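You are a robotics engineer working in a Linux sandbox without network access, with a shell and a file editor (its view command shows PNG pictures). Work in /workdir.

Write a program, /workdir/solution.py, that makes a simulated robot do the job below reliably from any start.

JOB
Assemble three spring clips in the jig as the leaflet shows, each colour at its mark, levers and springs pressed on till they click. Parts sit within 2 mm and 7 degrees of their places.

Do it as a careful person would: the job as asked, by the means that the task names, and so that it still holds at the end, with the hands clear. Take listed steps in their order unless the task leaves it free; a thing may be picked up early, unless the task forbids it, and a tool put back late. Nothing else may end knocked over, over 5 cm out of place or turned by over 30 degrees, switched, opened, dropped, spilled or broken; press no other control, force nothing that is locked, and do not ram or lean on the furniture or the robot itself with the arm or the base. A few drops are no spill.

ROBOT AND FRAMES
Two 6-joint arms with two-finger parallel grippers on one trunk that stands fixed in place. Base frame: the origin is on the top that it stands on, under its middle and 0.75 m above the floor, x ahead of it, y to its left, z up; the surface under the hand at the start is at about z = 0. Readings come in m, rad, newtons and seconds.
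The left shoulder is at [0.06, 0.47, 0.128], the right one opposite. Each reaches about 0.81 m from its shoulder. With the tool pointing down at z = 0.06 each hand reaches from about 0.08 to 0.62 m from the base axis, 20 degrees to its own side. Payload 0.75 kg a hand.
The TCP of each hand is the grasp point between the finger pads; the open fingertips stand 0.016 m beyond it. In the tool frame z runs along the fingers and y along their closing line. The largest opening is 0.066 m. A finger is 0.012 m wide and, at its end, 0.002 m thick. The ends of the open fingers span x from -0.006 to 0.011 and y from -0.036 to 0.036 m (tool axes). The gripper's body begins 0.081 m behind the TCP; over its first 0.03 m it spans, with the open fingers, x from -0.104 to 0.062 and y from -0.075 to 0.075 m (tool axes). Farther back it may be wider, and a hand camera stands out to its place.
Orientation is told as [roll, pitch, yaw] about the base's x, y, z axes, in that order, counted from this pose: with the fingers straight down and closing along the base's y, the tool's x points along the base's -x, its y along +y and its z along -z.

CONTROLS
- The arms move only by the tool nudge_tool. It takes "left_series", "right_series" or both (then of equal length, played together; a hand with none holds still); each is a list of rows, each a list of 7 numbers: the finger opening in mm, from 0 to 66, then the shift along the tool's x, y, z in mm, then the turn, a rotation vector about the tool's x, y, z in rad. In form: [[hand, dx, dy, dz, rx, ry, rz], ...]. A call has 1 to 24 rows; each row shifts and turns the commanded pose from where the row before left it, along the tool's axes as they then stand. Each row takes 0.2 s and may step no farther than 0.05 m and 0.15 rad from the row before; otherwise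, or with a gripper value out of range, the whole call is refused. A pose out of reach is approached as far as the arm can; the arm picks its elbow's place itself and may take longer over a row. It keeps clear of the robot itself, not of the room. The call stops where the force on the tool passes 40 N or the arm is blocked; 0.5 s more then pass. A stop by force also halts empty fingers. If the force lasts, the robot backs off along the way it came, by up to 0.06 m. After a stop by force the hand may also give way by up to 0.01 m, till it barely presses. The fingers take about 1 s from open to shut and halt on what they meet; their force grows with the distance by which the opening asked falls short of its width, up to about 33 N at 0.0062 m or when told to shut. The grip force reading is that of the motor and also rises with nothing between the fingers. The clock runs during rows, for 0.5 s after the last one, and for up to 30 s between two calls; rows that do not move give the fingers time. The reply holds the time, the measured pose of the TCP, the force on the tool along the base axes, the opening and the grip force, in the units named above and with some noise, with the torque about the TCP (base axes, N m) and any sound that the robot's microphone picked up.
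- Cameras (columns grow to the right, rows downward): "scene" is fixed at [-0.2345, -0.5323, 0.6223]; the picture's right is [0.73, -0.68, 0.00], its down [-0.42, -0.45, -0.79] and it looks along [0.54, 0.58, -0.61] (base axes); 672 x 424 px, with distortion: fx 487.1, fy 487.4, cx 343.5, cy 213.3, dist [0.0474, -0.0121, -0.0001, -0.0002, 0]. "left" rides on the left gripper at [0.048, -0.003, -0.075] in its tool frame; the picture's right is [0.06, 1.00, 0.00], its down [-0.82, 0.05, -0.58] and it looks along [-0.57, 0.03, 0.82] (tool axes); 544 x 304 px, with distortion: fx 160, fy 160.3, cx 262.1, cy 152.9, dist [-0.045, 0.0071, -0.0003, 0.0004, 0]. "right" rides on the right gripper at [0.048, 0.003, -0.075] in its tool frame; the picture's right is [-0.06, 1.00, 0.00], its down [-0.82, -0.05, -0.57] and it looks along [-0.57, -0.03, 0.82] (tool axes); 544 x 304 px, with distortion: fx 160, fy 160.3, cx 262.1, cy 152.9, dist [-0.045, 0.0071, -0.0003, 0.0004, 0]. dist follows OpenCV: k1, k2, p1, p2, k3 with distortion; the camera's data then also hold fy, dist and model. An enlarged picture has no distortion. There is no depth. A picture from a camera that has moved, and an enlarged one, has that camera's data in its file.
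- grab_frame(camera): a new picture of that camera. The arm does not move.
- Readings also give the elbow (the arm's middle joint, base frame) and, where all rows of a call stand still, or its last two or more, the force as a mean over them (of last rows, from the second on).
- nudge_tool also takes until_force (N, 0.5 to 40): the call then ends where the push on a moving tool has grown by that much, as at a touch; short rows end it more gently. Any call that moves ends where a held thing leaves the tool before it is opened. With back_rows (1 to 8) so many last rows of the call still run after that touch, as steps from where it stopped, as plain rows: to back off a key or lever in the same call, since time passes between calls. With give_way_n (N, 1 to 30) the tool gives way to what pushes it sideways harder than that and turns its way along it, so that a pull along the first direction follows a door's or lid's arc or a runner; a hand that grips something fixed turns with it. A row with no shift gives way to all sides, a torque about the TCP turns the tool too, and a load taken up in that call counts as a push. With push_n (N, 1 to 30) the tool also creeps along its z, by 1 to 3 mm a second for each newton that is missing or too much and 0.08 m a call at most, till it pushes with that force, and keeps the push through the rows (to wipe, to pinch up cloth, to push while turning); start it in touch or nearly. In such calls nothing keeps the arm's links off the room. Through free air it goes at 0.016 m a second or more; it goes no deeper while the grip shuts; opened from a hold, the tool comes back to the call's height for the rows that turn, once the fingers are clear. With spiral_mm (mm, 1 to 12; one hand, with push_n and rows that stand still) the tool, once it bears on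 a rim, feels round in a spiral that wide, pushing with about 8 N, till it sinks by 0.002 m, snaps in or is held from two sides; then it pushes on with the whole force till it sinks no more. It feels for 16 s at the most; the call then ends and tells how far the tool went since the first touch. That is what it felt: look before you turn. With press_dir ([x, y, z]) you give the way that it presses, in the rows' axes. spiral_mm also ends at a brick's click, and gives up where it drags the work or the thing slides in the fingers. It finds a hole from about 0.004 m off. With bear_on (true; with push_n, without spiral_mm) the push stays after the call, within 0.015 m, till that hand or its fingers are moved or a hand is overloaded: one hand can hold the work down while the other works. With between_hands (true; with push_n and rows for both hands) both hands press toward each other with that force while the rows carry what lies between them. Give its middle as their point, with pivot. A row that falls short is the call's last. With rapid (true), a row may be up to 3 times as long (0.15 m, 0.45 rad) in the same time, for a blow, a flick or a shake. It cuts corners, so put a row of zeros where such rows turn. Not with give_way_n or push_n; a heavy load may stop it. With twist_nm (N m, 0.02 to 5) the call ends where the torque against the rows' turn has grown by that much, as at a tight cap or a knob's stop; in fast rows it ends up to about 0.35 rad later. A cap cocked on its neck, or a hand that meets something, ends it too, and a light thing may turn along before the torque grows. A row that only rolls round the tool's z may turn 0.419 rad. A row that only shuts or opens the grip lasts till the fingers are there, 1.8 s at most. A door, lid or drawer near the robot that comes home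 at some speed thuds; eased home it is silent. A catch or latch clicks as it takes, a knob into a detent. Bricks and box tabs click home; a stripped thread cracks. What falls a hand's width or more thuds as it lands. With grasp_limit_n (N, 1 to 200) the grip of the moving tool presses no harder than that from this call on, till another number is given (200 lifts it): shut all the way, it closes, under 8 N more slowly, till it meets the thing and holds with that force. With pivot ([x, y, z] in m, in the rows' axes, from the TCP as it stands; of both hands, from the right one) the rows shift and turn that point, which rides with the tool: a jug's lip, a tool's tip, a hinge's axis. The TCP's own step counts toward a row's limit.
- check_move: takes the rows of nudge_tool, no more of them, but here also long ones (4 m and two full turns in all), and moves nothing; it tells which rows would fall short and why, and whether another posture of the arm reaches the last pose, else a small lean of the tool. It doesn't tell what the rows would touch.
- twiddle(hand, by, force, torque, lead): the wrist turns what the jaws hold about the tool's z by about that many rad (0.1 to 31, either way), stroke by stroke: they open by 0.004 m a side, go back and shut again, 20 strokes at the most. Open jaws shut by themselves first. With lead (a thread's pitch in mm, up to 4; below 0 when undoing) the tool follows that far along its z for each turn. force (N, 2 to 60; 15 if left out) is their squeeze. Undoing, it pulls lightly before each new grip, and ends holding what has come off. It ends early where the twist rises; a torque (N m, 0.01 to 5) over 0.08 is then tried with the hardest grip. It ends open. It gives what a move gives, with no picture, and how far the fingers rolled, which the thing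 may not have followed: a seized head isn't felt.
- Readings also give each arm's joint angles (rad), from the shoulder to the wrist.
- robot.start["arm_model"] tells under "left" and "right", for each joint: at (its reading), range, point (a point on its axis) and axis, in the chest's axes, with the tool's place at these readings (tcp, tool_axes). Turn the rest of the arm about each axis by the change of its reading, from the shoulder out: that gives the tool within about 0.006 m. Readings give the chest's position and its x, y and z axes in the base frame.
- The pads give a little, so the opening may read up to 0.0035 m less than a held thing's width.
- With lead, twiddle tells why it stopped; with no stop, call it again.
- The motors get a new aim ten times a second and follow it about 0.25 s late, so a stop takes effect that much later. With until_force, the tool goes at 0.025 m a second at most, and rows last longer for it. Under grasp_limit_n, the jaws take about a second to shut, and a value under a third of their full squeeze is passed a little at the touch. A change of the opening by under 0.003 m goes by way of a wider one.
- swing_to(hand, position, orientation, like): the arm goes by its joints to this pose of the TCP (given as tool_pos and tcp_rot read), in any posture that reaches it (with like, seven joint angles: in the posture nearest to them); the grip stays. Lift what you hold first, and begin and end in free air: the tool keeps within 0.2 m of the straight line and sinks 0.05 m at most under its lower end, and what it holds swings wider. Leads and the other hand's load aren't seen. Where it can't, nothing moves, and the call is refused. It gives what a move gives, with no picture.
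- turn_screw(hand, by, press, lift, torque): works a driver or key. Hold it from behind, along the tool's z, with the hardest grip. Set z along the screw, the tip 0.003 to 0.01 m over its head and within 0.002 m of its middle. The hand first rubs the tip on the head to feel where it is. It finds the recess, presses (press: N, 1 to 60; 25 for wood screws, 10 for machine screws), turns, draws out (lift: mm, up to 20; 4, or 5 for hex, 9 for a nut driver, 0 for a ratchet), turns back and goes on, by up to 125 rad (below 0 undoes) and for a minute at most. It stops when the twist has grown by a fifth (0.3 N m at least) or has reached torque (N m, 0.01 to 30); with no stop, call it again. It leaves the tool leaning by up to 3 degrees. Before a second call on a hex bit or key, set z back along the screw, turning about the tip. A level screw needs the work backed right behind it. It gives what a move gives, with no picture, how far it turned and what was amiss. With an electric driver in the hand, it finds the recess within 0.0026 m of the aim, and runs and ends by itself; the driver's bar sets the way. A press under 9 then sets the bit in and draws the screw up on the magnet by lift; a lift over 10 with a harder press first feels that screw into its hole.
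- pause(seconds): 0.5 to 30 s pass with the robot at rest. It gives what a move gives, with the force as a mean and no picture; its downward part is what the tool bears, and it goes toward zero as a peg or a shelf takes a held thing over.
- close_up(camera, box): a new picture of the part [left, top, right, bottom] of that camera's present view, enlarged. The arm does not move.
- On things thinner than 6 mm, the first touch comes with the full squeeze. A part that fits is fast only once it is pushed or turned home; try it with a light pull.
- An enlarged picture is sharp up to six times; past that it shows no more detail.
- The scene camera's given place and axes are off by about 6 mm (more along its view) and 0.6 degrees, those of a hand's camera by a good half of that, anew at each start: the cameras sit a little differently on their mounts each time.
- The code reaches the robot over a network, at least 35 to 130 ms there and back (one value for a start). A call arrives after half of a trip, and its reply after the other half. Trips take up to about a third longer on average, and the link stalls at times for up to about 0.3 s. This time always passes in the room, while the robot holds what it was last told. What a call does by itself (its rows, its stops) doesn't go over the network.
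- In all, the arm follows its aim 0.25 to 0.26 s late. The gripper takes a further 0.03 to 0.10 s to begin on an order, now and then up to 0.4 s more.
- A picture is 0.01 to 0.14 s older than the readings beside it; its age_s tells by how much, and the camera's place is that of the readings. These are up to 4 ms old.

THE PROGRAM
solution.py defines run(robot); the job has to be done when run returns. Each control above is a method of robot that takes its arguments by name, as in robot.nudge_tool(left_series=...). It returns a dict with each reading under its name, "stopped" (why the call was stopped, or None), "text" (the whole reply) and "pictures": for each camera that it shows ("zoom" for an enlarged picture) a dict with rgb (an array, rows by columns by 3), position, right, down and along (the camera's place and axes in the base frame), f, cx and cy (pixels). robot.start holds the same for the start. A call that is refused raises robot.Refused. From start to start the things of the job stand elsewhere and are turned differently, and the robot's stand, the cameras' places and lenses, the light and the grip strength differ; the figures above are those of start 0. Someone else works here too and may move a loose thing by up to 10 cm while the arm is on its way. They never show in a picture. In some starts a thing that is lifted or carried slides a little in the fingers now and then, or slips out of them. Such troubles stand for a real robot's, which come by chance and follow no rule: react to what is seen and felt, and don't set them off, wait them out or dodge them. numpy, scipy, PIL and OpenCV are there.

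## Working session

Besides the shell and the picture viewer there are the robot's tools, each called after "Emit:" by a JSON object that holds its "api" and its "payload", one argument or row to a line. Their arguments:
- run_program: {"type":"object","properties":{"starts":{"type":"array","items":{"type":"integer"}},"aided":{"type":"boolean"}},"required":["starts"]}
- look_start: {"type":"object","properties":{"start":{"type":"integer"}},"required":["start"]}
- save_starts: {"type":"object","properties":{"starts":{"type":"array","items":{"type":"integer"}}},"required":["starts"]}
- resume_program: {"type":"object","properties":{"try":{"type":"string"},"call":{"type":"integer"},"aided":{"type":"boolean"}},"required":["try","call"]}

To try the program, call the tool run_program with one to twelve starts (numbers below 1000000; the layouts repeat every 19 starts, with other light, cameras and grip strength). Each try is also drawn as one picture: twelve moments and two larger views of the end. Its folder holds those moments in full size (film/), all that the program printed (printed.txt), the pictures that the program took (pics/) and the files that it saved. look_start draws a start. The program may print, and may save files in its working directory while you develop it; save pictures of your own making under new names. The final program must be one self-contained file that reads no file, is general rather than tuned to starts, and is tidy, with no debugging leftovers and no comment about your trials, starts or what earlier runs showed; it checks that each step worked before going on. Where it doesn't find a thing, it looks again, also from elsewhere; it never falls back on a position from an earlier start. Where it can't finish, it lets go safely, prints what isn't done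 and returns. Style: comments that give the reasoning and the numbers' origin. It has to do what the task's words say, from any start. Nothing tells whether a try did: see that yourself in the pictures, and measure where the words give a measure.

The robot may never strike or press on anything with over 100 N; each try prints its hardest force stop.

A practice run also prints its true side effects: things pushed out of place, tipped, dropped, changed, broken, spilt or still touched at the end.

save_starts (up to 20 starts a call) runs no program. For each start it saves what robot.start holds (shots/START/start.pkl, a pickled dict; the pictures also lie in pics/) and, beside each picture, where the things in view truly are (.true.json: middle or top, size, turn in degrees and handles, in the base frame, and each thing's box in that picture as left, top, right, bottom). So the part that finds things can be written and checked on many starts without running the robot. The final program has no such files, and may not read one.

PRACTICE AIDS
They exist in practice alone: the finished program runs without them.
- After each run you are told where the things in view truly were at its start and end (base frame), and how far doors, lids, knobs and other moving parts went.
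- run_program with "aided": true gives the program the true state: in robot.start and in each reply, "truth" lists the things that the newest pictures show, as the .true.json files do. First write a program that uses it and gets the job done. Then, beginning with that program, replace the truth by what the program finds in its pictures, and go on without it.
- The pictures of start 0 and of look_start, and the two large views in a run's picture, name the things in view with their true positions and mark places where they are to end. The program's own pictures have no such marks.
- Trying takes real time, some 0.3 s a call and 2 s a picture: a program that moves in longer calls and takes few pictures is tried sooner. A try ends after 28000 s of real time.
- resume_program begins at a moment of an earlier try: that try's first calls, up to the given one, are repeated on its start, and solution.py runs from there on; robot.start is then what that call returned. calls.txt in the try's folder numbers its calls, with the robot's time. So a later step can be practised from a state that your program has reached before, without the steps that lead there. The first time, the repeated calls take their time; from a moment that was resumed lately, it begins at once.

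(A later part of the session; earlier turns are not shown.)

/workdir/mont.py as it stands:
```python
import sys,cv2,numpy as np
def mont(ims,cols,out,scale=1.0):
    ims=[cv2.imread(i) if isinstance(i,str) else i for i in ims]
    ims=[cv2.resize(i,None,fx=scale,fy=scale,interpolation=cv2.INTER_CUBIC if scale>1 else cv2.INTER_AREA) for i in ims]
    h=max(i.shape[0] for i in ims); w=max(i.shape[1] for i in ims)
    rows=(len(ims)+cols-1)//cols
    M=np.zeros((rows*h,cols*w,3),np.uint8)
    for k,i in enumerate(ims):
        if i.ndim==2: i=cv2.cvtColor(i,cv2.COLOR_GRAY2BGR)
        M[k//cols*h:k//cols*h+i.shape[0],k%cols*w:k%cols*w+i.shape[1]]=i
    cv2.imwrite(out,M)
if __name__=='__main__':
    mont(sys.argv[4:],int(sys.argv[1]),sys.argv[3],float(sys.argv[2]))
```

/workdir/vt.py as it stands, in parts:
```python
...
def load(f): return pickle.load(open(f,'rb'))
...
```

```bash
cd /workdir; cp src/* src_v1/; for s in 18 1 13 0 2 3 4 6; do echo == $s; grep "TROUBLE\|STOPPED\|FAILED" runs/023_start$s/say.txt | cut -c1-170; grep RESULT runs/023_start$s/say.txt | awk '{printf "%s ", ($0 ~ /True/)?"T":"F"}'; echo; done; grep -n "" runs/023_start0/say.txt | tail -n 32 | cut -c1-170
```

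```text
== 18
[77 105s] TROUBLE the base is no longer where it was
[248 376s] TROUBLE the yellow lever is no longer where it was
F F F T T T T T T 
== 1
[456 747s] TROUBLE the nest does not show as it should
F F F T T T T T T 
== 13
F F F T T T T T T 
== 0
[166 252s] TROUBLE the red lever is not between the fingers
[169 256s] FAILED the red lever is not between the fingers
F F F 
== 2
[454 706s] TROUBLE the spring is no longer where it was
F F F T T T T T T 
== 3
F F F T T T T T T 
== 4
[259 388s] TROUBLE the yellow lever is not between the fingers
[262 393s] FAILED the yellow lever is not between the fingers
F F F T T 
== 6
[516 796s] TROUBLE the nest does not show as it should
[528 816s] TROUBLE the spring is no longer where it was
[539 838s] TROUBLE the spring is no longer where it was
[572 881s] TROUBLE no spring is to be seen
[603 922s] TROUBLE no spring is to be seen
[638 966s] TROUBLE no spring is to be seen
[643 971s] FAILED gave up
F F F T T T T T 
113:    height = self.insert(hand, part, k)
114:  File "solution.py", line 1005, in insert
115:    seat = self.sight(hand, part, k, reach)
116:  File "solution.py", line 976, in sight
117:    self.check_hold(hand, part)
118:    ~~~~~~~~~~~~~~~^^^^^^^^^^^^
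119:  File "solution.py", line 928, in check_hold
120:    raise Trouble(f'the {part.name} is not between the fingers')
121:<run_path>.Trouble: the red lever is not between the fingers
122:
123:During handling of the above exception, another exception occurred:
124:
125:Traceback (most recent call last):
126:  File "solution.py", line 1199, in run
127:    J=Job(robot); J.prepare(); say(J.colours,*[H.jig for H in J.hands]); checkpoint(J); J.work()
128:                                                                                        ~~~~~~^^
129:  File "solution.py", line 1112, in work
130:    self.fit([BASE_PART, LEVER_PARTS[self.colours[k]], SPRING_PART][stage], k)
131:    ~~~~~~~~^^^^^^^^^^^^^^^^^^^^^^^^^^^^^^^^^^^^^^^^^^^^^^^^^^^^^^^^^^^^^^^^^^
132:  File "solution.py", line 1094, in fit
133:    self.recover(part)
134:    ~~~~~~~~~~~~^^^^^^
135:  File "solution.py", line 1080, in recover
136:    self.seen += [(part.name, *self.set_down(hand, part))] * 2
137:                               ~~~~~~~~~~~~~^^^^^^^^^^^^
138:  File "solution.py", line 940, in set_down
139:    self.check_hold(hand, part)
140:    ~~~~~~~~~~~~~~~^^^^^^^^^^^^
141:  File "solution.py", line 928, in check_hold
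142:    raise Trouble(f'the {part.name} is not between the fingers')
143:<run_path>.Trouble: the red lever is not between the fingers
144:[169 256s] FAILED the red lever is not between the fingers
```

```bash
cd /workdir && cat > gaps.py <<'EOF'
import pickle,sys,numpy as np
run,a,b=sys.argv[1],int(sys.argv[2]),int(sys.argv[3])
log=[e for e in pickle.load(open(f'runs/{run}/log.pkl','rb')) if e[0]!='note']
for i in range(a,min(b+1,len(log))):
    n,kw,r=log[i]
    if n!='nudge_tool': print(i,n); continue
    s=[k for k in kw if 'series' in k][0][:-7]
    print(i,s[0],len(kw[s+'_series']),'open',kw[s+'_series'][-1][0],'pos',np.round(np.array(r[s+'_tool_pos'])*1e3-[0,0,16],1),'gap %.1f'%(r[s+'_finger_gap']*1e3),'F',r[s+'_finger_force'],r[s+'_wrist_force'],r.get('heard',''),r['stopped'] or '')
EOF
grep "^\[1[456]" runs/023_start0/say.txt | grep -v "^\[1[456] " | tail -n 22| cut -c1-150; python3 gaps.py 023_start0 155 169; echo; grep "^\[2[456]" runs/023_start4/say.txt | tail -n 16| cut -c1-150;  python3 gaps.py 023_start4 248 262
```

```text
[140 200s]   fit lever 0.98 (1.38 -0.07 -0.17 | 0.2 -0.0 0.1)
[142 203s] held (1.38 -0.00 -0.17 | 0.0 0.0 0.0) 27.00
[144 207s]   fit lever 0.43 (8.70 -2.60 -0.67 | 1.6 -1.5 -5.9)
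[144 207s]   jig 0.76 (240.25 -0.49 17.66 | 0.3 -0.1 -1.1)
[144 207s]   fit base 0.76 (-4.31 4.30 -28.07 | 0.7 -0.1 1.0)
[144 207s] part in seat (17.27 -6.79 22.07 | 0.9 -1.5 -6.9)
[146 212s]   settle True 2 calls 5s [-17.5   5.8 -12.5] -> [ 0.01 -1.11 -0.14  4.25 -4.02  0.96] habit [-1.  1.]
[147 212s]   fit lever 0.98 (12.26 -1.93 -2.13 | -0.8 7.4 -12.1)
[147 212s]   jig 0.79 (242.46 -0.24 17.25 | 0.1 0.3 0.6)
[147 212s]   fit base 0.77 (13.79 -3.33 -16.04 | 1.8 -1.4 -5.9)
[147 212s] part in seat (3.01 1.67 8.49 | -2.7 8.5 -6.4)
[149 216s]   settle True 2 calls 4s [-3.2 -2.9 -1. ] -> [-0.18  0.03 -0.5   9.84 -3.41  0.6 ] habit [-1.  1.]
[150 216s]   fit lever 0.94 (12.24 -1.92 -2.09 | -0.8 7.5 -12.0)
[150 216s]   jig 0.69 (242.15 1.46 20.09 | 0.3 0.2 0.5)
[150 216s]   fit base 0.78 (15.11 -0.50 -14.61 | 0.1 7.2 -12.1)
[150 216s] part in seat (0.29 -1.97 6.70 | -0.8 0.2 0.1)
[165 251s]   settle True 15 calls 35s [-0.3  2.2  0.6] -> [ 0.35  0.1   0.24  0.55 -3.28 -1.21] habit [0. 1.]
[166 252s] TROUBLE the red lever is not between the fingers
[169 256s]   settle True 1 calls 1s [-1.6  1.1 -5.4] -> [-0.91  0.04  0.43 -2.86 -1.99  2.91] habit [-1.  0.]
[169 256s] FAILED the red lever is not between the fingers
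155 r 9 open 0.0 pos [221.7  64.3  33.1] gap 24.5 F 32.7 [1.1, 4.7, 3.0]  
156 r 9 open 0.0 pos [221.5  63.6  34.3] gap 24.5 F 32.6 [1.4, 7.8, -2.0]  
157 r 9 open 0.0 pos [220.9  63.   32.9] gap 24.5 F 33.1 [1.3, 3.7, 1.8]  
158 r 9 open 0.0 pos [220.9  63.1  32.7] gap 24.5 F 33.6 [-1.5, -5.4, -0.5]  
159 r 9 open 0.0 pos [220.9  63.1  32.9] gap 24.5 F 33.1 [-0.4, -3.0, -1.3]  
160 r 9 open 0.0 pos [221.1  62.9  33.2] gap 23.4 F 33.0 [-2.1, -9.9, -0.7]  
161 r 9 open 0.0 pos [221.2  63.1  33.3] gap 23.4 F 32.7 [-1.2, -7.1, -0.3]  
162 r 9 open 0.0 pos [221.2  63.   33.9] gap 23.4 F 33.7 [-2.0, -11.4, -1.4]  
163 r 9 open 0.0 pos [221.2  64.   33.2] gap 23.4 F 32.8 [0.7, 2.5, 1.7]  
164 r 9 open 0.0 pos [220.9  62.9  33.5] gap 23.4 F 32.6 [1.5, 4.6, -0.5]  
165 r 9 open 0.0 pos [221.   63.4  33.1] gap 23.4 F 32.8 [0.3, 0.6, 1.4]  
166 r 2 open 0.0 pos [221.1  62.6  29.9] gap 23.4 F 33.5 [-0.7, -4.1, 2.5]  
167 r 2 open 0.0 pos [220.5  62.4  44.7] gap 23.4 F 33.1 [-0.9, -3.0, -5.1]  
168 r 9 open 0.0 pos [123.1  -1.5  10.8] gap 23.4 F 33.2 [-0.7, 2.1, 3.1]  
169 r 2 open 0.0 pos [122.5  -0.6   5. ] gap 23.4 F 33.2 [0.4, 2.5, 2.8]  

[241 353s]   jig 0.70 (286.92 -49.95 18.34 | -0.0 0.3 0.2)
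[241 353s]   fit base 0.91 (12.05 -1.89 -16.00 | 0.3 -0.1 -8.6)
[241 353s] part in seat (1.04 0.09 9.32 | -0.5 -0.4 -0.2)
[243 357s]   settle True 2 calls 4s [-0.9  0.1 -1.9] -> [-0.22  0.07  0.07 -0.69 -1.42 -4.12] habit [-1. -2.]
[245 358s]   fit lever 0.94 (8.78 -1.37 -1.29 | -0.2 -0.7 -8.7)
[245 358s]   jig 0.67 (286.94 -49.77 17.93 | 0.0 0.0 0.2)
[245 358s]   fit base 0.70 (12.60 -1.99 -11.42 | -0.0 -0.8 -9.0)
[245 358s] part in seat (0.62 0.02 4.78 | -0.2 0.2 0.3)
[247 360s]   fit lever 0.96 (8.79 -1.37 -1.33 | -0.3 -0.7 -8.7)
[247 360s]   jig 0.68 (286.86 -49.52 17.92 | 0.0 0.1 0.3)
[247 360s]   fit base 0.85 (12.48 -3.34 -13.98 | -0.1 -0.9 -8.8)
[247 360s] part in seat (0.60 1.36 7.31 | -0.2 0.2 0.1)
[258 387s]   settle True 11 calls 27s [-0.5 -1.1  0.1] -> [ 0.06 -0.05 -0.34 -1.43 -1.19 -3.05] habit [-2. -2.]
[259 388s] TROUBLE the yellow lever is not between the fingers
[262 393s]   settle True 1 calls 1s [-0.5  0.1 -8.7] -> [-1.01 -0.57 -0.55 -1.81  2.34  0.92] habit [-0. -3.]
[262 393s] FAILED the yellow lever is not between the fingers
248 r 9 open 0.0 pos [273.6 -47.9  32.9] gap 23.9 F 30.5 [3.5, 6.6, -1.6]  
249 r 9 open 0.0 pos [273.2 -48.4  32.8] gap 23.9 F 29.7 [-0.1, -0.2, -2.8]  
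250 r 9 open 0.0 pos [273.2 -48.4  32.3] gap 23.9 F 29.5 [3.9, 4.3, 0.5]  
251 r 9 open 0.0 pos [273.2 -48.3  32.8] gap 23.9 F 30.2 [2.5, 4.4, -2.6]  
252 r 9 open 0.0 pos [273.1 -48.5  32.9] gap 23.6 F 30.0 [1.7, 4.0, -1.1]  
253 r 9 open 0.0 pos [273.2 -48.5  32.9] gap 23.6 F 30.0 [-0.2, 0.4, -0.2]  
254 r 9 open 0.0 pos [273.1 -48.7  32.8] gap 23.6 F 30.2 [2.0, 2.3, 1.2]  
255 r 9 open 0.0 pos [273.1 -48.7  32.4] gap 23.6 F 29.8 [1.8, 3.7, 1.1]  
256 r 9 open 0.0 pos [272.6 -49.   32.6] gap 23.6 F 29.6 [0.8, 2.7, 0.3]  
257 r 9 open 0.0 pos [273.3 -48.3  32.6] gap 23.6 F 30.2 [-2.8, -3.8, -0.2]  
258 r 9 open 0.0 pos [273.2 -49.1  32.5] gap 23.6 F 29.4 [2.6, 5.0, -0.2]  
259 r 2 open 0.0 pos [273.  -49.8  29.9] gap 23.6 F 30.0 [-1.4, -5.4, 1.5]  
260 r 2 open 0.0 pos [273.1 -49.6  45.3] gap 23.6 F 29.6 [1.1, 0.0, -4.2]  
261 r 9 open 0.0 pos [172.9   0.   13. ] gap 23.6 F 30.1 [1.0, 0.4, 3.1]  
262 r 2 open 0.0 pos [173.4   0.7   4.9] gap 23.6 F 30.0 [0.3, 0.8, 3.1]  
```

```bash
cd /workdir && python3 gaps.py 023_start0 141 154; grep -h "fit lever\|held\|RESULT" runs/023_start4/say.txt | sed -n '/\[19[0-9]/,$p' | cut -c1-100 | head -40; python3 mont.py 2 0.6 v/m.png runs/023_start0/o140.jpg runs/023_start0/o144.jpg runs/023_start0/o150.jpg runs/023_start4/o247.jpg
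```

```text
141 r 5 open 0.0 pos [ 155.2 -249.3   14.9] gap 27.0 F 33.3 [0.5, 1.9, 0.2]  
142 r 2 open 0.0 pos [ 154.7 -250.6   34.4] gap 27.0 F 33.1 [-0.4, -0.7, -6.2]  
143 r 16 open 0.0 pos [244.3  58.6  46.5] gap 24.5 F 32.4 [-2.5, -9.4, -0.4]  
144 close_up
145 r 2 open 0.0 pos [227.   64.6  30.8] gap 24.5 F 32.9 [-4.8, -15.7, -1.1]  
146 r 9 open 0.0 pos [227.1  65.7  33.7] gap 24.5 F 32.8 [-0.1, -3.0, -3.3]  
147 close_up
148 r 3 open 0.0 pos [221.5  62.9  35.1] gap 24.5 F 33.3 [3.9, 15.2, -0.5]  
149 r 9 open 0.0 pos [221.7  61.9  32.9] gap 24.5 F 33.0 [-0.6, -4.4, 0.5]  
150 close_up
151 r 2 open 0.0 pos [220.4  63.7  34.7] gap 24.5 F 32.7 [2.4, 14.1, -0.3]  
152 r 9 open 0.0 pos [220.8  63.6  32. ] gap 24.5 F 32.5 [1.0, 3.4, 1.3]  
153 r 9 open 0.0 pos [221.7  63.3  33.9] gap 24.5 F 33.3 [-0.7, -2.6, -4.4]  
154 r 9 open 0.0 pos [221.7  63.1  34.1] gap 24.5 F 33.4 [-1.3, -2.3, -0.2]  
[192 270s]   fit lever 0.92 (1.46 -0.71 -0.81 | -0.1 -0.2 -0.2)
[194 273s] held (1.46 -0.00 -0.81 | 0.0 -0.1 0.0) 27.30
[197 282s]   fit lever 0.90 (2.42 0.10 -1.38 | -0.1 -1.2 -2.8)
[201 290s]   fit lever 0.95 (2.30 0.16 -1.01 | -0.2 -0.8 -2.6)
[217 320s]   fit lever 0.95 (2.32 0.15 -1.01 | -0.4 -0.7 -2.6)
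[223 325s]   fit lever 0.96 (2.26 0.72 -21.14 | 0.2 -1.7 -2.7)
[223 325s] RESULT blue lever 2 True (0.28 0.01 -0.54 | -0.0 -0.4 -0.1)
[225 329s]   fit lever 0.92 (24.55 5.20 -78.39 | 0.2 0.4 -3.8)
[227 331s]   fit lever 0.89 (0.00 -1.52 -32.15 | 0.4 -0.1 -0.2)
[229 332s]   fit lever 0.96 (1.42 -0.92 -11.39 | 0.1 0.0 -0.1)
[234 341s]   fit lever 0.93 (1.92 -0.47 -0.83 | 0.2 -0.3 -0.1)
[236 344s] held (1.92 -0.00 -0.83 | 0.0 -0.2 0.0) 23.90
[238 348s]   fit lever 0.96 (8.72 -1.41 -1.29 | 0.1 -0.5 -8.8)
[241 353s]   fit lever 0.94 (8.75 -1.37 -1.29 | -0.2 -0.6 -8.8)
[245 358s]   fit lever 0.94 (8.78 -1.37 -1.29 | -0.2 -0.7 -8.7)
[247 360s]   fit lever 0.96 (8.79 -1.37 -1.33 | -0.3 -0.7 -8.7)
```

View /workdir/v/m.png

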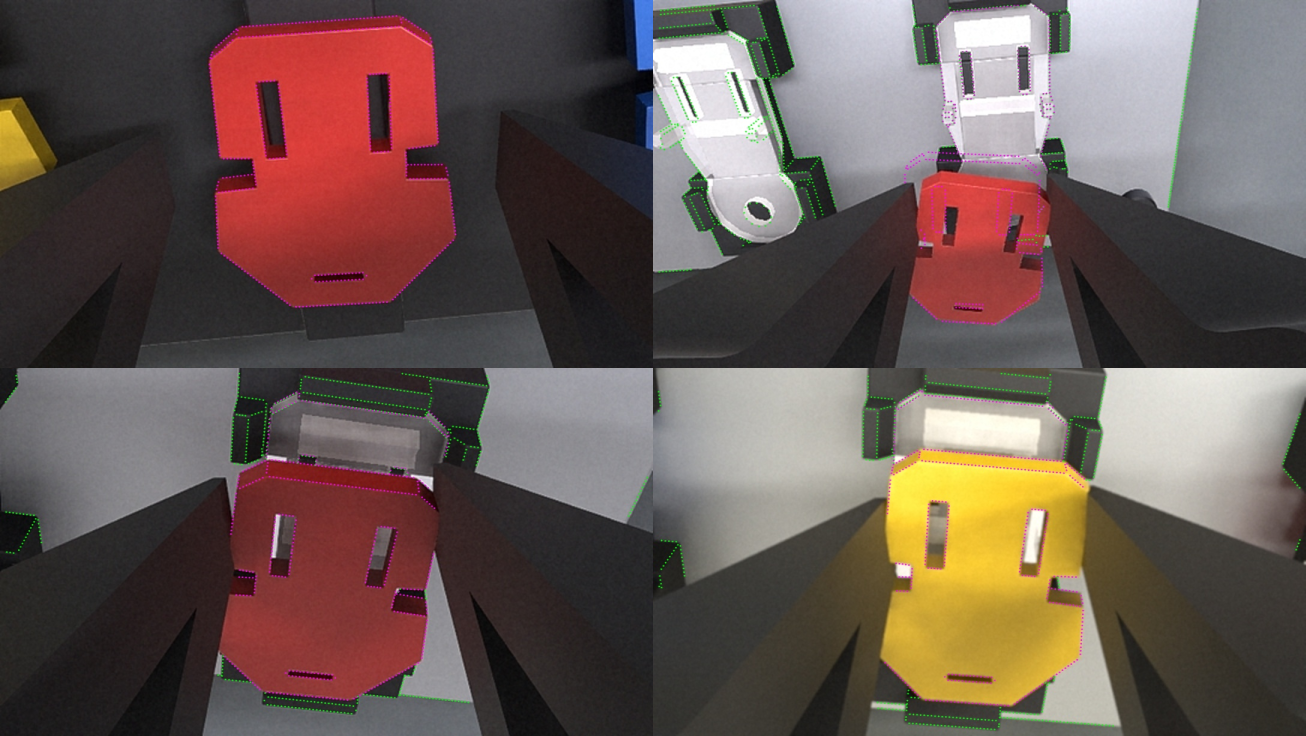

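```bash
cd /workdir && ls && cat build.sh && wc -l src/*.py && cat src/10_geometry.py src/20_shapes.py
```

```text
__pycache__
an1.py
an10.py
an2.py
an3.py
an4.py
an5.py
an6.py
an7.py
an8.py
an9.py
both.py
build.sh
dev.py
devlib.py
exp.py
gaps.py
jigfit.pkl
lib.py
m_base.py
m_fing.py
m_jig.py
m_lever.py
m_spr.py
mont.py
mv.py
pics
plot.py
runs
shots
solution.py
src
src_v1
start0
t_fing.py
t_hunt.py
t_jig.py
t_lay.py
t_rec.py
t_spr.py
t_surv.py
v
vt.py
#!/bin/bash
# ./build.sh          -> clean solution.py ;  ./build.sh exp.py -> library + dev hooks + experiment
cd /workdir
if [ -z "$1" ]; then cat src/*.py > solution.py; else cat src/*.py dev.py "$@" > solution.py; fi
cat src/*.py dev.py > lib.py
python3 -m py_compile solution.py
   78 src/10_geometry.py
  144 src/20_shapes.py
  147 src/30_vision.py
  297 src/40_hand.py
   94 src/50_survey.py
  356 src/60_job.py
 1116 total
"""Assemble three spring clips in their jig: bases, then levers, then springs.

The arms' readings are some millimetres and degrees off, while the parts fit to half a millimetre.
So every grasp and every joint is made by sight: the hand camera sees the fingers, the held part
and its seat in one picture, edge models of them are fitted to it, and the hand moves by the
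difference. Lengths are in mm, angles in rad, poses are 4 x 4 matrices.
"""
import itertools

import cv2
import numpy as np
from numpy.linalg import inv, norm
from scipy.optimize import lsq_linear
from scipy.spatial import cKDTree
from scipy.spatial.transform import Rotation


# ---------------------------------------------------------------------------------------- poses

def frame(rotation=np.eye(3), origin=(0, 0, 0)):
    pose = np.eye(4)
    pose[:3, :3], pose[:3, 3] = rotation, origin
    return pose


def turn(vector):
    return Rotation.from_rotvec(vector).as_matrix()


def turn_vector(rotation):
    return Rotation.from_matrix(rotation).as_rotvec()


def flat(x=0, y=0, z=0, yaw=0):
    """The pose of a thing that lies level."""
    return frame(turn([0, 0, yaw]), (x, y, z))


def yaw_of(pose):
    return np.arctan2(pose[1, 0], pose[0, 0])


def tilt_of(pose):
    return np.arccos(np.clip(pose[2, 2], -1, 1))


def levelled(pose):
    return flat(*pose[:3, 3], yaw_of(pose))


def wrap(angle):
    return (angle + np.pi) % (2 * np.pi) - np.pi


def put(pose, points):
    return np.asarray(points, float) @ pose[:3, :3].T + pose[:3, 3]


def difference(goal, pose):
    """Shift and turn, along the outer axes, that lead from pose to goal."""
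    return np.r_[goal[:3, 3] - pose[:3, 3], turn_vector(goal[:3, :3] @ pose[:3, :3].T)]


def displaced(pose, step):
    """The pose after such a shift and turn."""
    return frame(turn(step[3:]) @ pose[:3, :3], pose[:3, 3] + step[:3])


def raised(pose, height):
    return flat(z=height) @ pose


# The robot's tool frame has z down the fingers. The hand frame used here is that frame turned
# over, with its origin between the fingertips (16 mm beyond the TCP): fingers straight down is
# then flat(x, y, z, yaw), like a part that lies level. The camera is on its -x side.
TOOL_TO_HAND = frame(np.diag([-1.0, 1.0, -1.0]), (0, 0, 16))


# --------------------------------------------------------------------------------------- shapes

class Shape:
    """Flat faces, which hide what is behind them, and the edges to look for in a picture."""

    def __init__(self, faces=(), edges=()):
        self.faces = list(faces)
        self.edges = np.reshape(edges, (-1, 2, 3))

    def __add__(self, other):
        return Shape(self.faces + other.faces, np.r_[self.edges, other.edges])

    def at(self, pose):
        return Shape([put(pose, face) for face in self.faces], put(pose, self.edges))

    def solid(self):
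        return Shape(self.faces)

    def hides(self, points, eye):
        """For each point, whether a face lies between it and the eye."""
        rays = eye - points
        rays /= norm(rays, axis=1, keepdims=True)
        hidden = np.zeros(len(points), bool)
        for face in self.faces:
            after = np.roll(face, -1, axis=0)
            normal = np.cross(face, after).sum(axis=0)
            way = (face[0] - points) @ normal / (rays @ normal + 1e-12)
            behind = np.flatnonzero(~hidden & (way > 0.1))
            u, v = np.argsort(abs(normal))[:2]
            hit = points[behind, None] + rays[behind, None] * way[behind, None, None]
            share = (hit[..., v] - face[:, v]) / (after[:, v] - face[:, v] + 1e-12)
            crossed = (share >= 0) & (share < 1)
            crossed &= hit[..., u] < face[:, u] + share * (after[:, u] - face[:, u])
            hidden[behind[crossed.sum(axis=1) % 2 == 1]] = True
        return hidden


def loop(points):
    return np.stack([points, np.roll(points, -1, axis=0)], axis=1)


def lifted(outline, height, axis='z'):
    """A plane outline in space: its two coordinates fill the axes other than the one named."""
    return np.insert(np.asarray(outline, float), 'xyz'.index(axis), height, axis=1)


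def loft(low, high):
    """The solid between two outlines; the upper one's edges come first, and so count first."""
    walls = [np.r_[a, b[::-1]] for a, b in zip(loop(low), loop(high))]
    return Shape([low, high] + walls, np.r_[loop(high), loop(low), np.stack([low, high], axis=1)])


def prism(outline, low, high, axis='z'):
    return loft(lifted(outline, low, axis), lifted(outline, high, axis))


def drawn(outline, height):
    """Edges only: the rim of a hole, or a painted patch."""
    return Shape(edges=loop(lifted(outline, height)))


def box(x0, x1, y0, y1):
    return [(x0, y0), (x1, y0), (x1, y1), (x0, y1)]


def mirrored(half):
    return half + [(x, -y) for x, y in reversed(half) if y]


def with_twin(shape):
    """A shape and its mirror image in y."""
    return shape + shape.at(np.diag([1.0, -1.0, 1.0, 1.0]))


# All sizes below were measured in enlarged hand camera pictures, scaled by the clip's stated
# length of 50 mm. A part's origin is under its middle, and x points away from the colour marks.

def base_shape():
    plate, post = 2.62, 11.32
    outline = mirrored([(-25, 8.07), (-22.58, 11.33), (-1.6, 11.35), (6.73, 8.95), (10.44, 10.84),
                        (14.61, 11.3), (18.67, 10.14), (22.03, 7.65), (24.25, 4.06), (25, 0)])
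    hole = [(16.11 + 3.46 * np.cos(a), 3.46 * np.sin(a)) for a in np.arange(12) * np.pi / 6]
    side = [(-7.81, plate), (-7.81, 10.44), (-7.11, post), (-5.58, post), (-4.88, 10.44),
            (-4.88, plate)]
    return (prism(outline, 0, plate) + drawn(hole, plate)
            + with_twin(drawn(box(-17.55, -8.0, 4.88, 7.16), plate) + prism(side, 9.28, 11.35, 'y')))


def lever_shape():
    top = 3.56
    outline = mirrored([(-18, 8.72), (-15.74, 11.87), (-4.18, 12.52), (-3.95, 8.82), (-0.08, 8.85),
                        (0.24, 13.78), (8.53, 14.78), (18, 6.44)])
    return (prism(outline, 0, top) + drawn(box(13.06, 14.09, -3.51, 3.51), top)
            + with_twin(drawn(box(-13.06, -3.77, 4.8, 7.22), top)))


def spring_shape():
    """A U of strip steel that stands on its legs, with a window in its back."""
    width = 3.87
    outer = [(6.31, 0), (6.08, 2.47), (6.31, 8.02), (5.63, 9.11), (3.63, 10.18), (2.04, 10.74), (0, 11.06)]
    inner = [(5.63, 0), (5.34, 2.47), (5.6, 7.8), (5.12, 8.6), (3.33, 9.52), (1.86, 10.01), (0, 10.33)]
    half = prism(outer + inner[::-1], width, -width, 'x')
    rims = [edge for edge in half.edges if edge[:, 1].any() and
            (edge[0, 0] == edge[1, 0] or not edge[:, 2].any())]
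    window = np.array([(-1.69, 0, 11.1), (-1.69, 2.0, 10.78), (1.69, 2.0, 10.78), (1.69, 0, 11.1)])
    return with_twin(Shape(half.faces, np.r_[rims, loop(window)[:3]]))


NEST_PITCH = 62.0
NEST_HEIGHT = 9.7   # of a nest's floor above the jig's plate
MARK_X = -41.3      # of a colour mark's middle from its nest's middle


def nest_shape():
    """A block with a waist for the fingers, six chamfered tabs, and the mark before it."""
    block = mirrored([(-29.25, 15.4), (-15.4, 15.4), (-15.4, 8.45), (6.65, 8.45), (6.65, 15.4),
                      (29.25, 15.4)])

    def tab(inner, outer):
        return [(inner, 0), (inner, 2.7), ((inner + outer) / 2, 4.65), (outer, 4.65), (outer, 0)]

    sides = prism(tab(11.75, 15.4), -23.25, -16.4, 'x') + prism(tab(11.75, 15.4), 8.7, 18.55, 'x')
    ends = prism(tab(25.3, 29.25), -7.75, 7.75, 'y') + prism(tab(-25.3, -29.25), -7.75, 7.75, 'y')
    mark = drawn(box(MARK_X - 6.05, MARK_X + 6.05, -13.05, 13.05), -NEST_HEIGHT)
    return prism(block, -NEST_HEIGHT, 0) + with_twin(sides) + ends + mark


def finger_shape(gap, margin=0.0):
    """Both fingers in the hand frame; with a margin, as something to stay clear of in pictures."""
    def section(height):
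        return lifted(box(-5 - 0.2 * height - margin, 5 + 0.356 * height + margin,
                          gap / 2 - 0.12 + 0.1 * height - margin,
                          gap / 2 + 1.51 + 0.453 * height + margin), height - margin)

    tip, up = section(0), section(25)
    edges = [(tip[0], tip[1]), (tip[0], tip[3]), (tip[0], up[0]), (tip[1], up[1]), (tip[3], up[3])]
    return with_twin(Shape(loft(tip, section(80)).faces, edges))


BASE, LEVER, SPRING, NEST = base_shape(), lever_shape(), spring_shape(), nest_shape()
NESTS = [flat(y=k * NEST_PITCH) for k in (1, 0, -1)]
JIG = sum((NEST.at(nest) for nest in NESTS), drawn(box(-51.55, 38.95, -107, 107), -NEST_HEIGHT))
```

```bash
cd /workdir && cat src/30_vision.py
```

```text
# --------------------------------------------------------------------------------------- vision

class View:
    """An enlarged, hence undistorted, hand camera picture. Poses in it are in the hand frame."""

    def __init__(self, picture, mount):
        self.rgb = picture['rgb'].astype(np.float32)
        self.smooth = cv2.GaussianBlur(self.rgb, (0, 0), 0.7)
        self.size = np.array(self.rgb.shape[1::-1])
        self.eye = mount[:3, 3]
        self.focal = picture['f']
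        lens = np.array([[self.focal, 0, picture['cx']], [0, self.focal, picture['cy']], [0, 0, 1]])
        self.matrix = lens @ inv(mount)[:3]

    def project(self, points):
        image = points @ self.matrix[:, :3].T + self.matrix[:, 3]
        return image[..., :2] / np.maximum(image[..., 2:], 1e-3)

    def plan(self, plane, reach, grain):
        """The picture laid onto the plane z = 0 of a pose (column x, row y), and where it holds."""
        count = 2 * round(reach / grain) + 1
        corner = -(count // 2) * grain
        mapping = (self.matrix @ plane)[:, [0, 1, 3]] @ [[grain, 0, corner], [0, grain, corner],
                                                         [0, 0, 1]]
        shrink = grain * self.focal / norm(plane[:3, 3] - self.eye)
        source = cv2.GaussianBlur(self.rgb, (0, 0), max(0.4 * shrink, 0.3))
        flags = cv2.WARP_INVERSE_MAP | cv2.INTER_LINEAR
        image = cv2.warpPerspective(source, mapping, (count, count), flags=flags,
                                    borderMode=cv2.BORDER_REPLICATE)
        seen = cv2.warpPerspective(np.ones_like(source[..., 0]), mapping, (count, count), flags=flags)
        return image, seen > 0.99

    def edge_points(self, shape, pose, cover, spacing):
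        """Points on the shape's visible edges, `spacing` pixels apart, and the edges' directions."""
        ends = self.project(put(pose, shape.edges))
        lengths = norm(ends[:, 1] - ends[:, 0], axis=1)
        counts = np.clip(np.round((lengths - 3) / spacing + 0.3), 0, 400).astype(int)
        edge = np.repeat(np.arange(len(counts)), counts)
        share = np.concatenate([(np.arange(n) + 0.5) / max(n, 1) for n in counts])
        share = 0.5 + (share - 0.5) * (1 - 3 / lengths[edge])   # corners blur: keep off them
        along = shape.edges[edge, 1] - shape.edges[edge, 0]
        points = shape.edges[edge, 0] + along * share[:, None]
        pixels = self.project(put(pose, points))
        keep = np.flatnonzero(((pixels > 4) & (pixels < self.size - 5)).all(axis=1))
        keep = keep[~(shape.at(pose) + cover).hides(put(pose, points[keep]), self.eye)]
        # Two edges that run side by side within the blur show as one: the first listed stays.
        heading = (ends[edge, 1] - ends[edge, 0]) / lengths[edge, None]
        first, second = keep[cKDTree(pixels[keep]).query_pairs(3.2, output_type='ndarray')].T
        offset = pixels[second] - pixels[first]
        beside = abs((offset * heading[first]).sum(axis=1)) < 0.7 * spacing
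        beside &= (edge[first] != edge[second]) & (abs((heading[first] * heading[second]).sum(1)) > 0.95)
        keep = np.setdiff1d(keep, second[beside])
        return points[keep], along[keep] / norm(along[keep], axis=1, keepdims=True)

    def find_edges(self, pixels, heading, radius):
        """The offset, square to each heading, of the best edge within `radius`, and its contrast."""
        across = np.c_[-heading[:, 1], heading[:, 0]]
        steps = np.arange(-radius - 0.75, radius + 0.8, 0.25)
        line = pixels[:, None] + across[:, None] * steps[:, None]
        profile = np.mean([cv2.remap(self.smooth, np.float32(line + heading[:, None] * slide), None,
                                     cv2.INTER_LINEAR, borderMode=cv2.BORDER_REPLICATE)
                           for slide in (-1.5, 0, 1.5)], axis=0)
        slope = norm(profile[:, 4:] - profile[:, :-4], axis=2)
        before, here, after, steps = slope[:, :-2], slope[:, 1:-1], slope[:, 2:], steps[3:-3]
        merit = np.where((here >= before) & (here > after), here * np.exp(-(steps / radius) ** 2), 0)
        best = np.arange(len(pixels)), merit.argmax(axis=1)
        bend = np.minimum((before - 2 * here + after)[best], -1e-6)
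        offset = steps[best[1]] + np.clip(0.125 * (before - after)[best] / bend, -0.25, 0.25)
        return across, offset, np.where(merit[best] > 0, here[best], 0)

    def fit(self, shape, guess, spread, cover=Shape(), radii=(7, 5, 3, 2, 2)):
        """The pose that lays the shape's edges on the picture's, and the share of them that match.

        spread: how far the guess may be off (three shifts, three turns, in the shape's axes).
        """
        pose, quality = guess, 0.0
        for count, radius in enumerate(radii):
            if count in (0, 2):
                points, along = self.edge_points(shape, pose, cover, 3.0)
            if len(points) < 12:
                return guess, 0.0
            pixels = self.project(put(pose, points))
            heading = self.project(put(pose, points + 0.1 * along)) - pixels
            heading /= norm(heading, axis=1, keepdims=True) + 1e-9
            across, offset, contrast = self.find_edges(pixels, heading, radius)
            # How far each of six small motions of the shape moves each point across its edge.
            motions = [frame(turn(step[3:]), step[:3]) for step in np.eye(6) * 1e-4]
            effect = np.stack([((self.project(put(pose @ motion, points)) - pixels) * across).sum(1)
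                               for motion in motions], axis=1) / 1e-4
            # Faint edges count less, and so do those that disagree with the rest (Cauchy weights).
            trust = np.clip((contrast - 2) / 10, 0, 1)
            stiffness = np.diag(1 / np.square(spread))
            strayed = difference(inv(guess) @ pose, np.eye(4))
            step = np.zeros(6)
            for width in radius * np.array([1.0, 0.5, 0.3, 0.2, 0.2]):
                weight = trust / (1 + ((offset - effect @ step) / width) ** 2)
                step = np.linalg.solve(effect.T * weight @ effect + stiffness,
                                       effect.T @ (weight * offset) - stiffness @ strayed)
            pose = pose @ frame(turn(step[3:]), step[:3])
            quality = np.mean((abs(offset - effect @ step) < 0.8) & (contrast > 4))
        return pose, quality

    def hunt(self, shape, guesses, reach, cover=Shape(), grain=0.5):
        """Slide each guess up to `reach` in its own plane to where its edges match best.

        Returns the moved guesses, best first. They must all lie near the first one.
        """
        top = shape.edges[..., 2].mean()
        plane = guesses[0] @ flat(z=top)
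        slack = round(reach / grain)
        image, _ = self.plan(plane, reach + 1.5 * abs(shape.edges).max() + 5, grain)
        slope = np.stack([cv2.Sobel(image, -1, *order, scale=0.25) for order in ((1, 0), (0, 1))], -1)
        slopes = [norm(slope @ np.float32([-np.sin(a), np.cos(a)]), axis=2)
                  for a in np.arange(8) * np.pi / 8]
        # One map of edges for each of eight headings. It saturates, so that a faint outline that
        # is all there beats a few glaring edges, and is blurred to forgive a wrong height.
        maps = []
        for k in range(8):
            edge = np.maximum(slopes[k] - slopes[(k + 4) % 8] - 2, 0)
            maps.append(cv2.GaussianBlur(edge / (edge + 15), (0, 0), 1.2))
        to_plan = inv((self.matrix @ plane)[:, [0, 1, 3]])
        middle = len(image) // 2

        def on_plan(points):
            spots = np.c_[self.project(points), np.ones(len(points))] @ to_plan.T
            return spots[:, :2] / spots[:, 2:] / grain + middle

        found = []
        for guess in guesses:
            points, along = self.edge_points(shape, guess, cover, 6.0)
            spots = on_plan(put(guess, points))
            heading = on_plan(put(guess, points + 0.1 * along)) - spots
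            bins = np.round(np.arctan2(heading[:, 1], heading[:, 0]) * 8 / np.pi).astype(int) % 8
            score = np.zeros((2 * slack + 1,) * 2, np.float32)
            for (u, v), k in zip(np.clip(np.round(spots), slack, 2 * middle - slack).astype(int), bins):
                score += maps[k][v - slack:v + slack + 1, u - slack:u + slack + 1]
            _, best, _, (u, v) = cv2.minMaxLoc(score)
            shift = plane[:3, :2] @ [u - slack, v - slack] * grain
            found.append((best / (len(points) + 10), flat(*shift) @ guess))
        return [pose for _, pose in sorted(found, key=lambda entry: -entry[0])]

    def find(self, shape, guesses, reach, spread, cover):
        """The best fit among the first guess and the likeliest places that a hunt turns up."""
        starts = guesses[:1] + self.hunt(shape, guesses, reach, cover)[:4]
        return max((self.fit(shape, start, spread, cover) for start in starts), key=lambda fit: fit[1])
```

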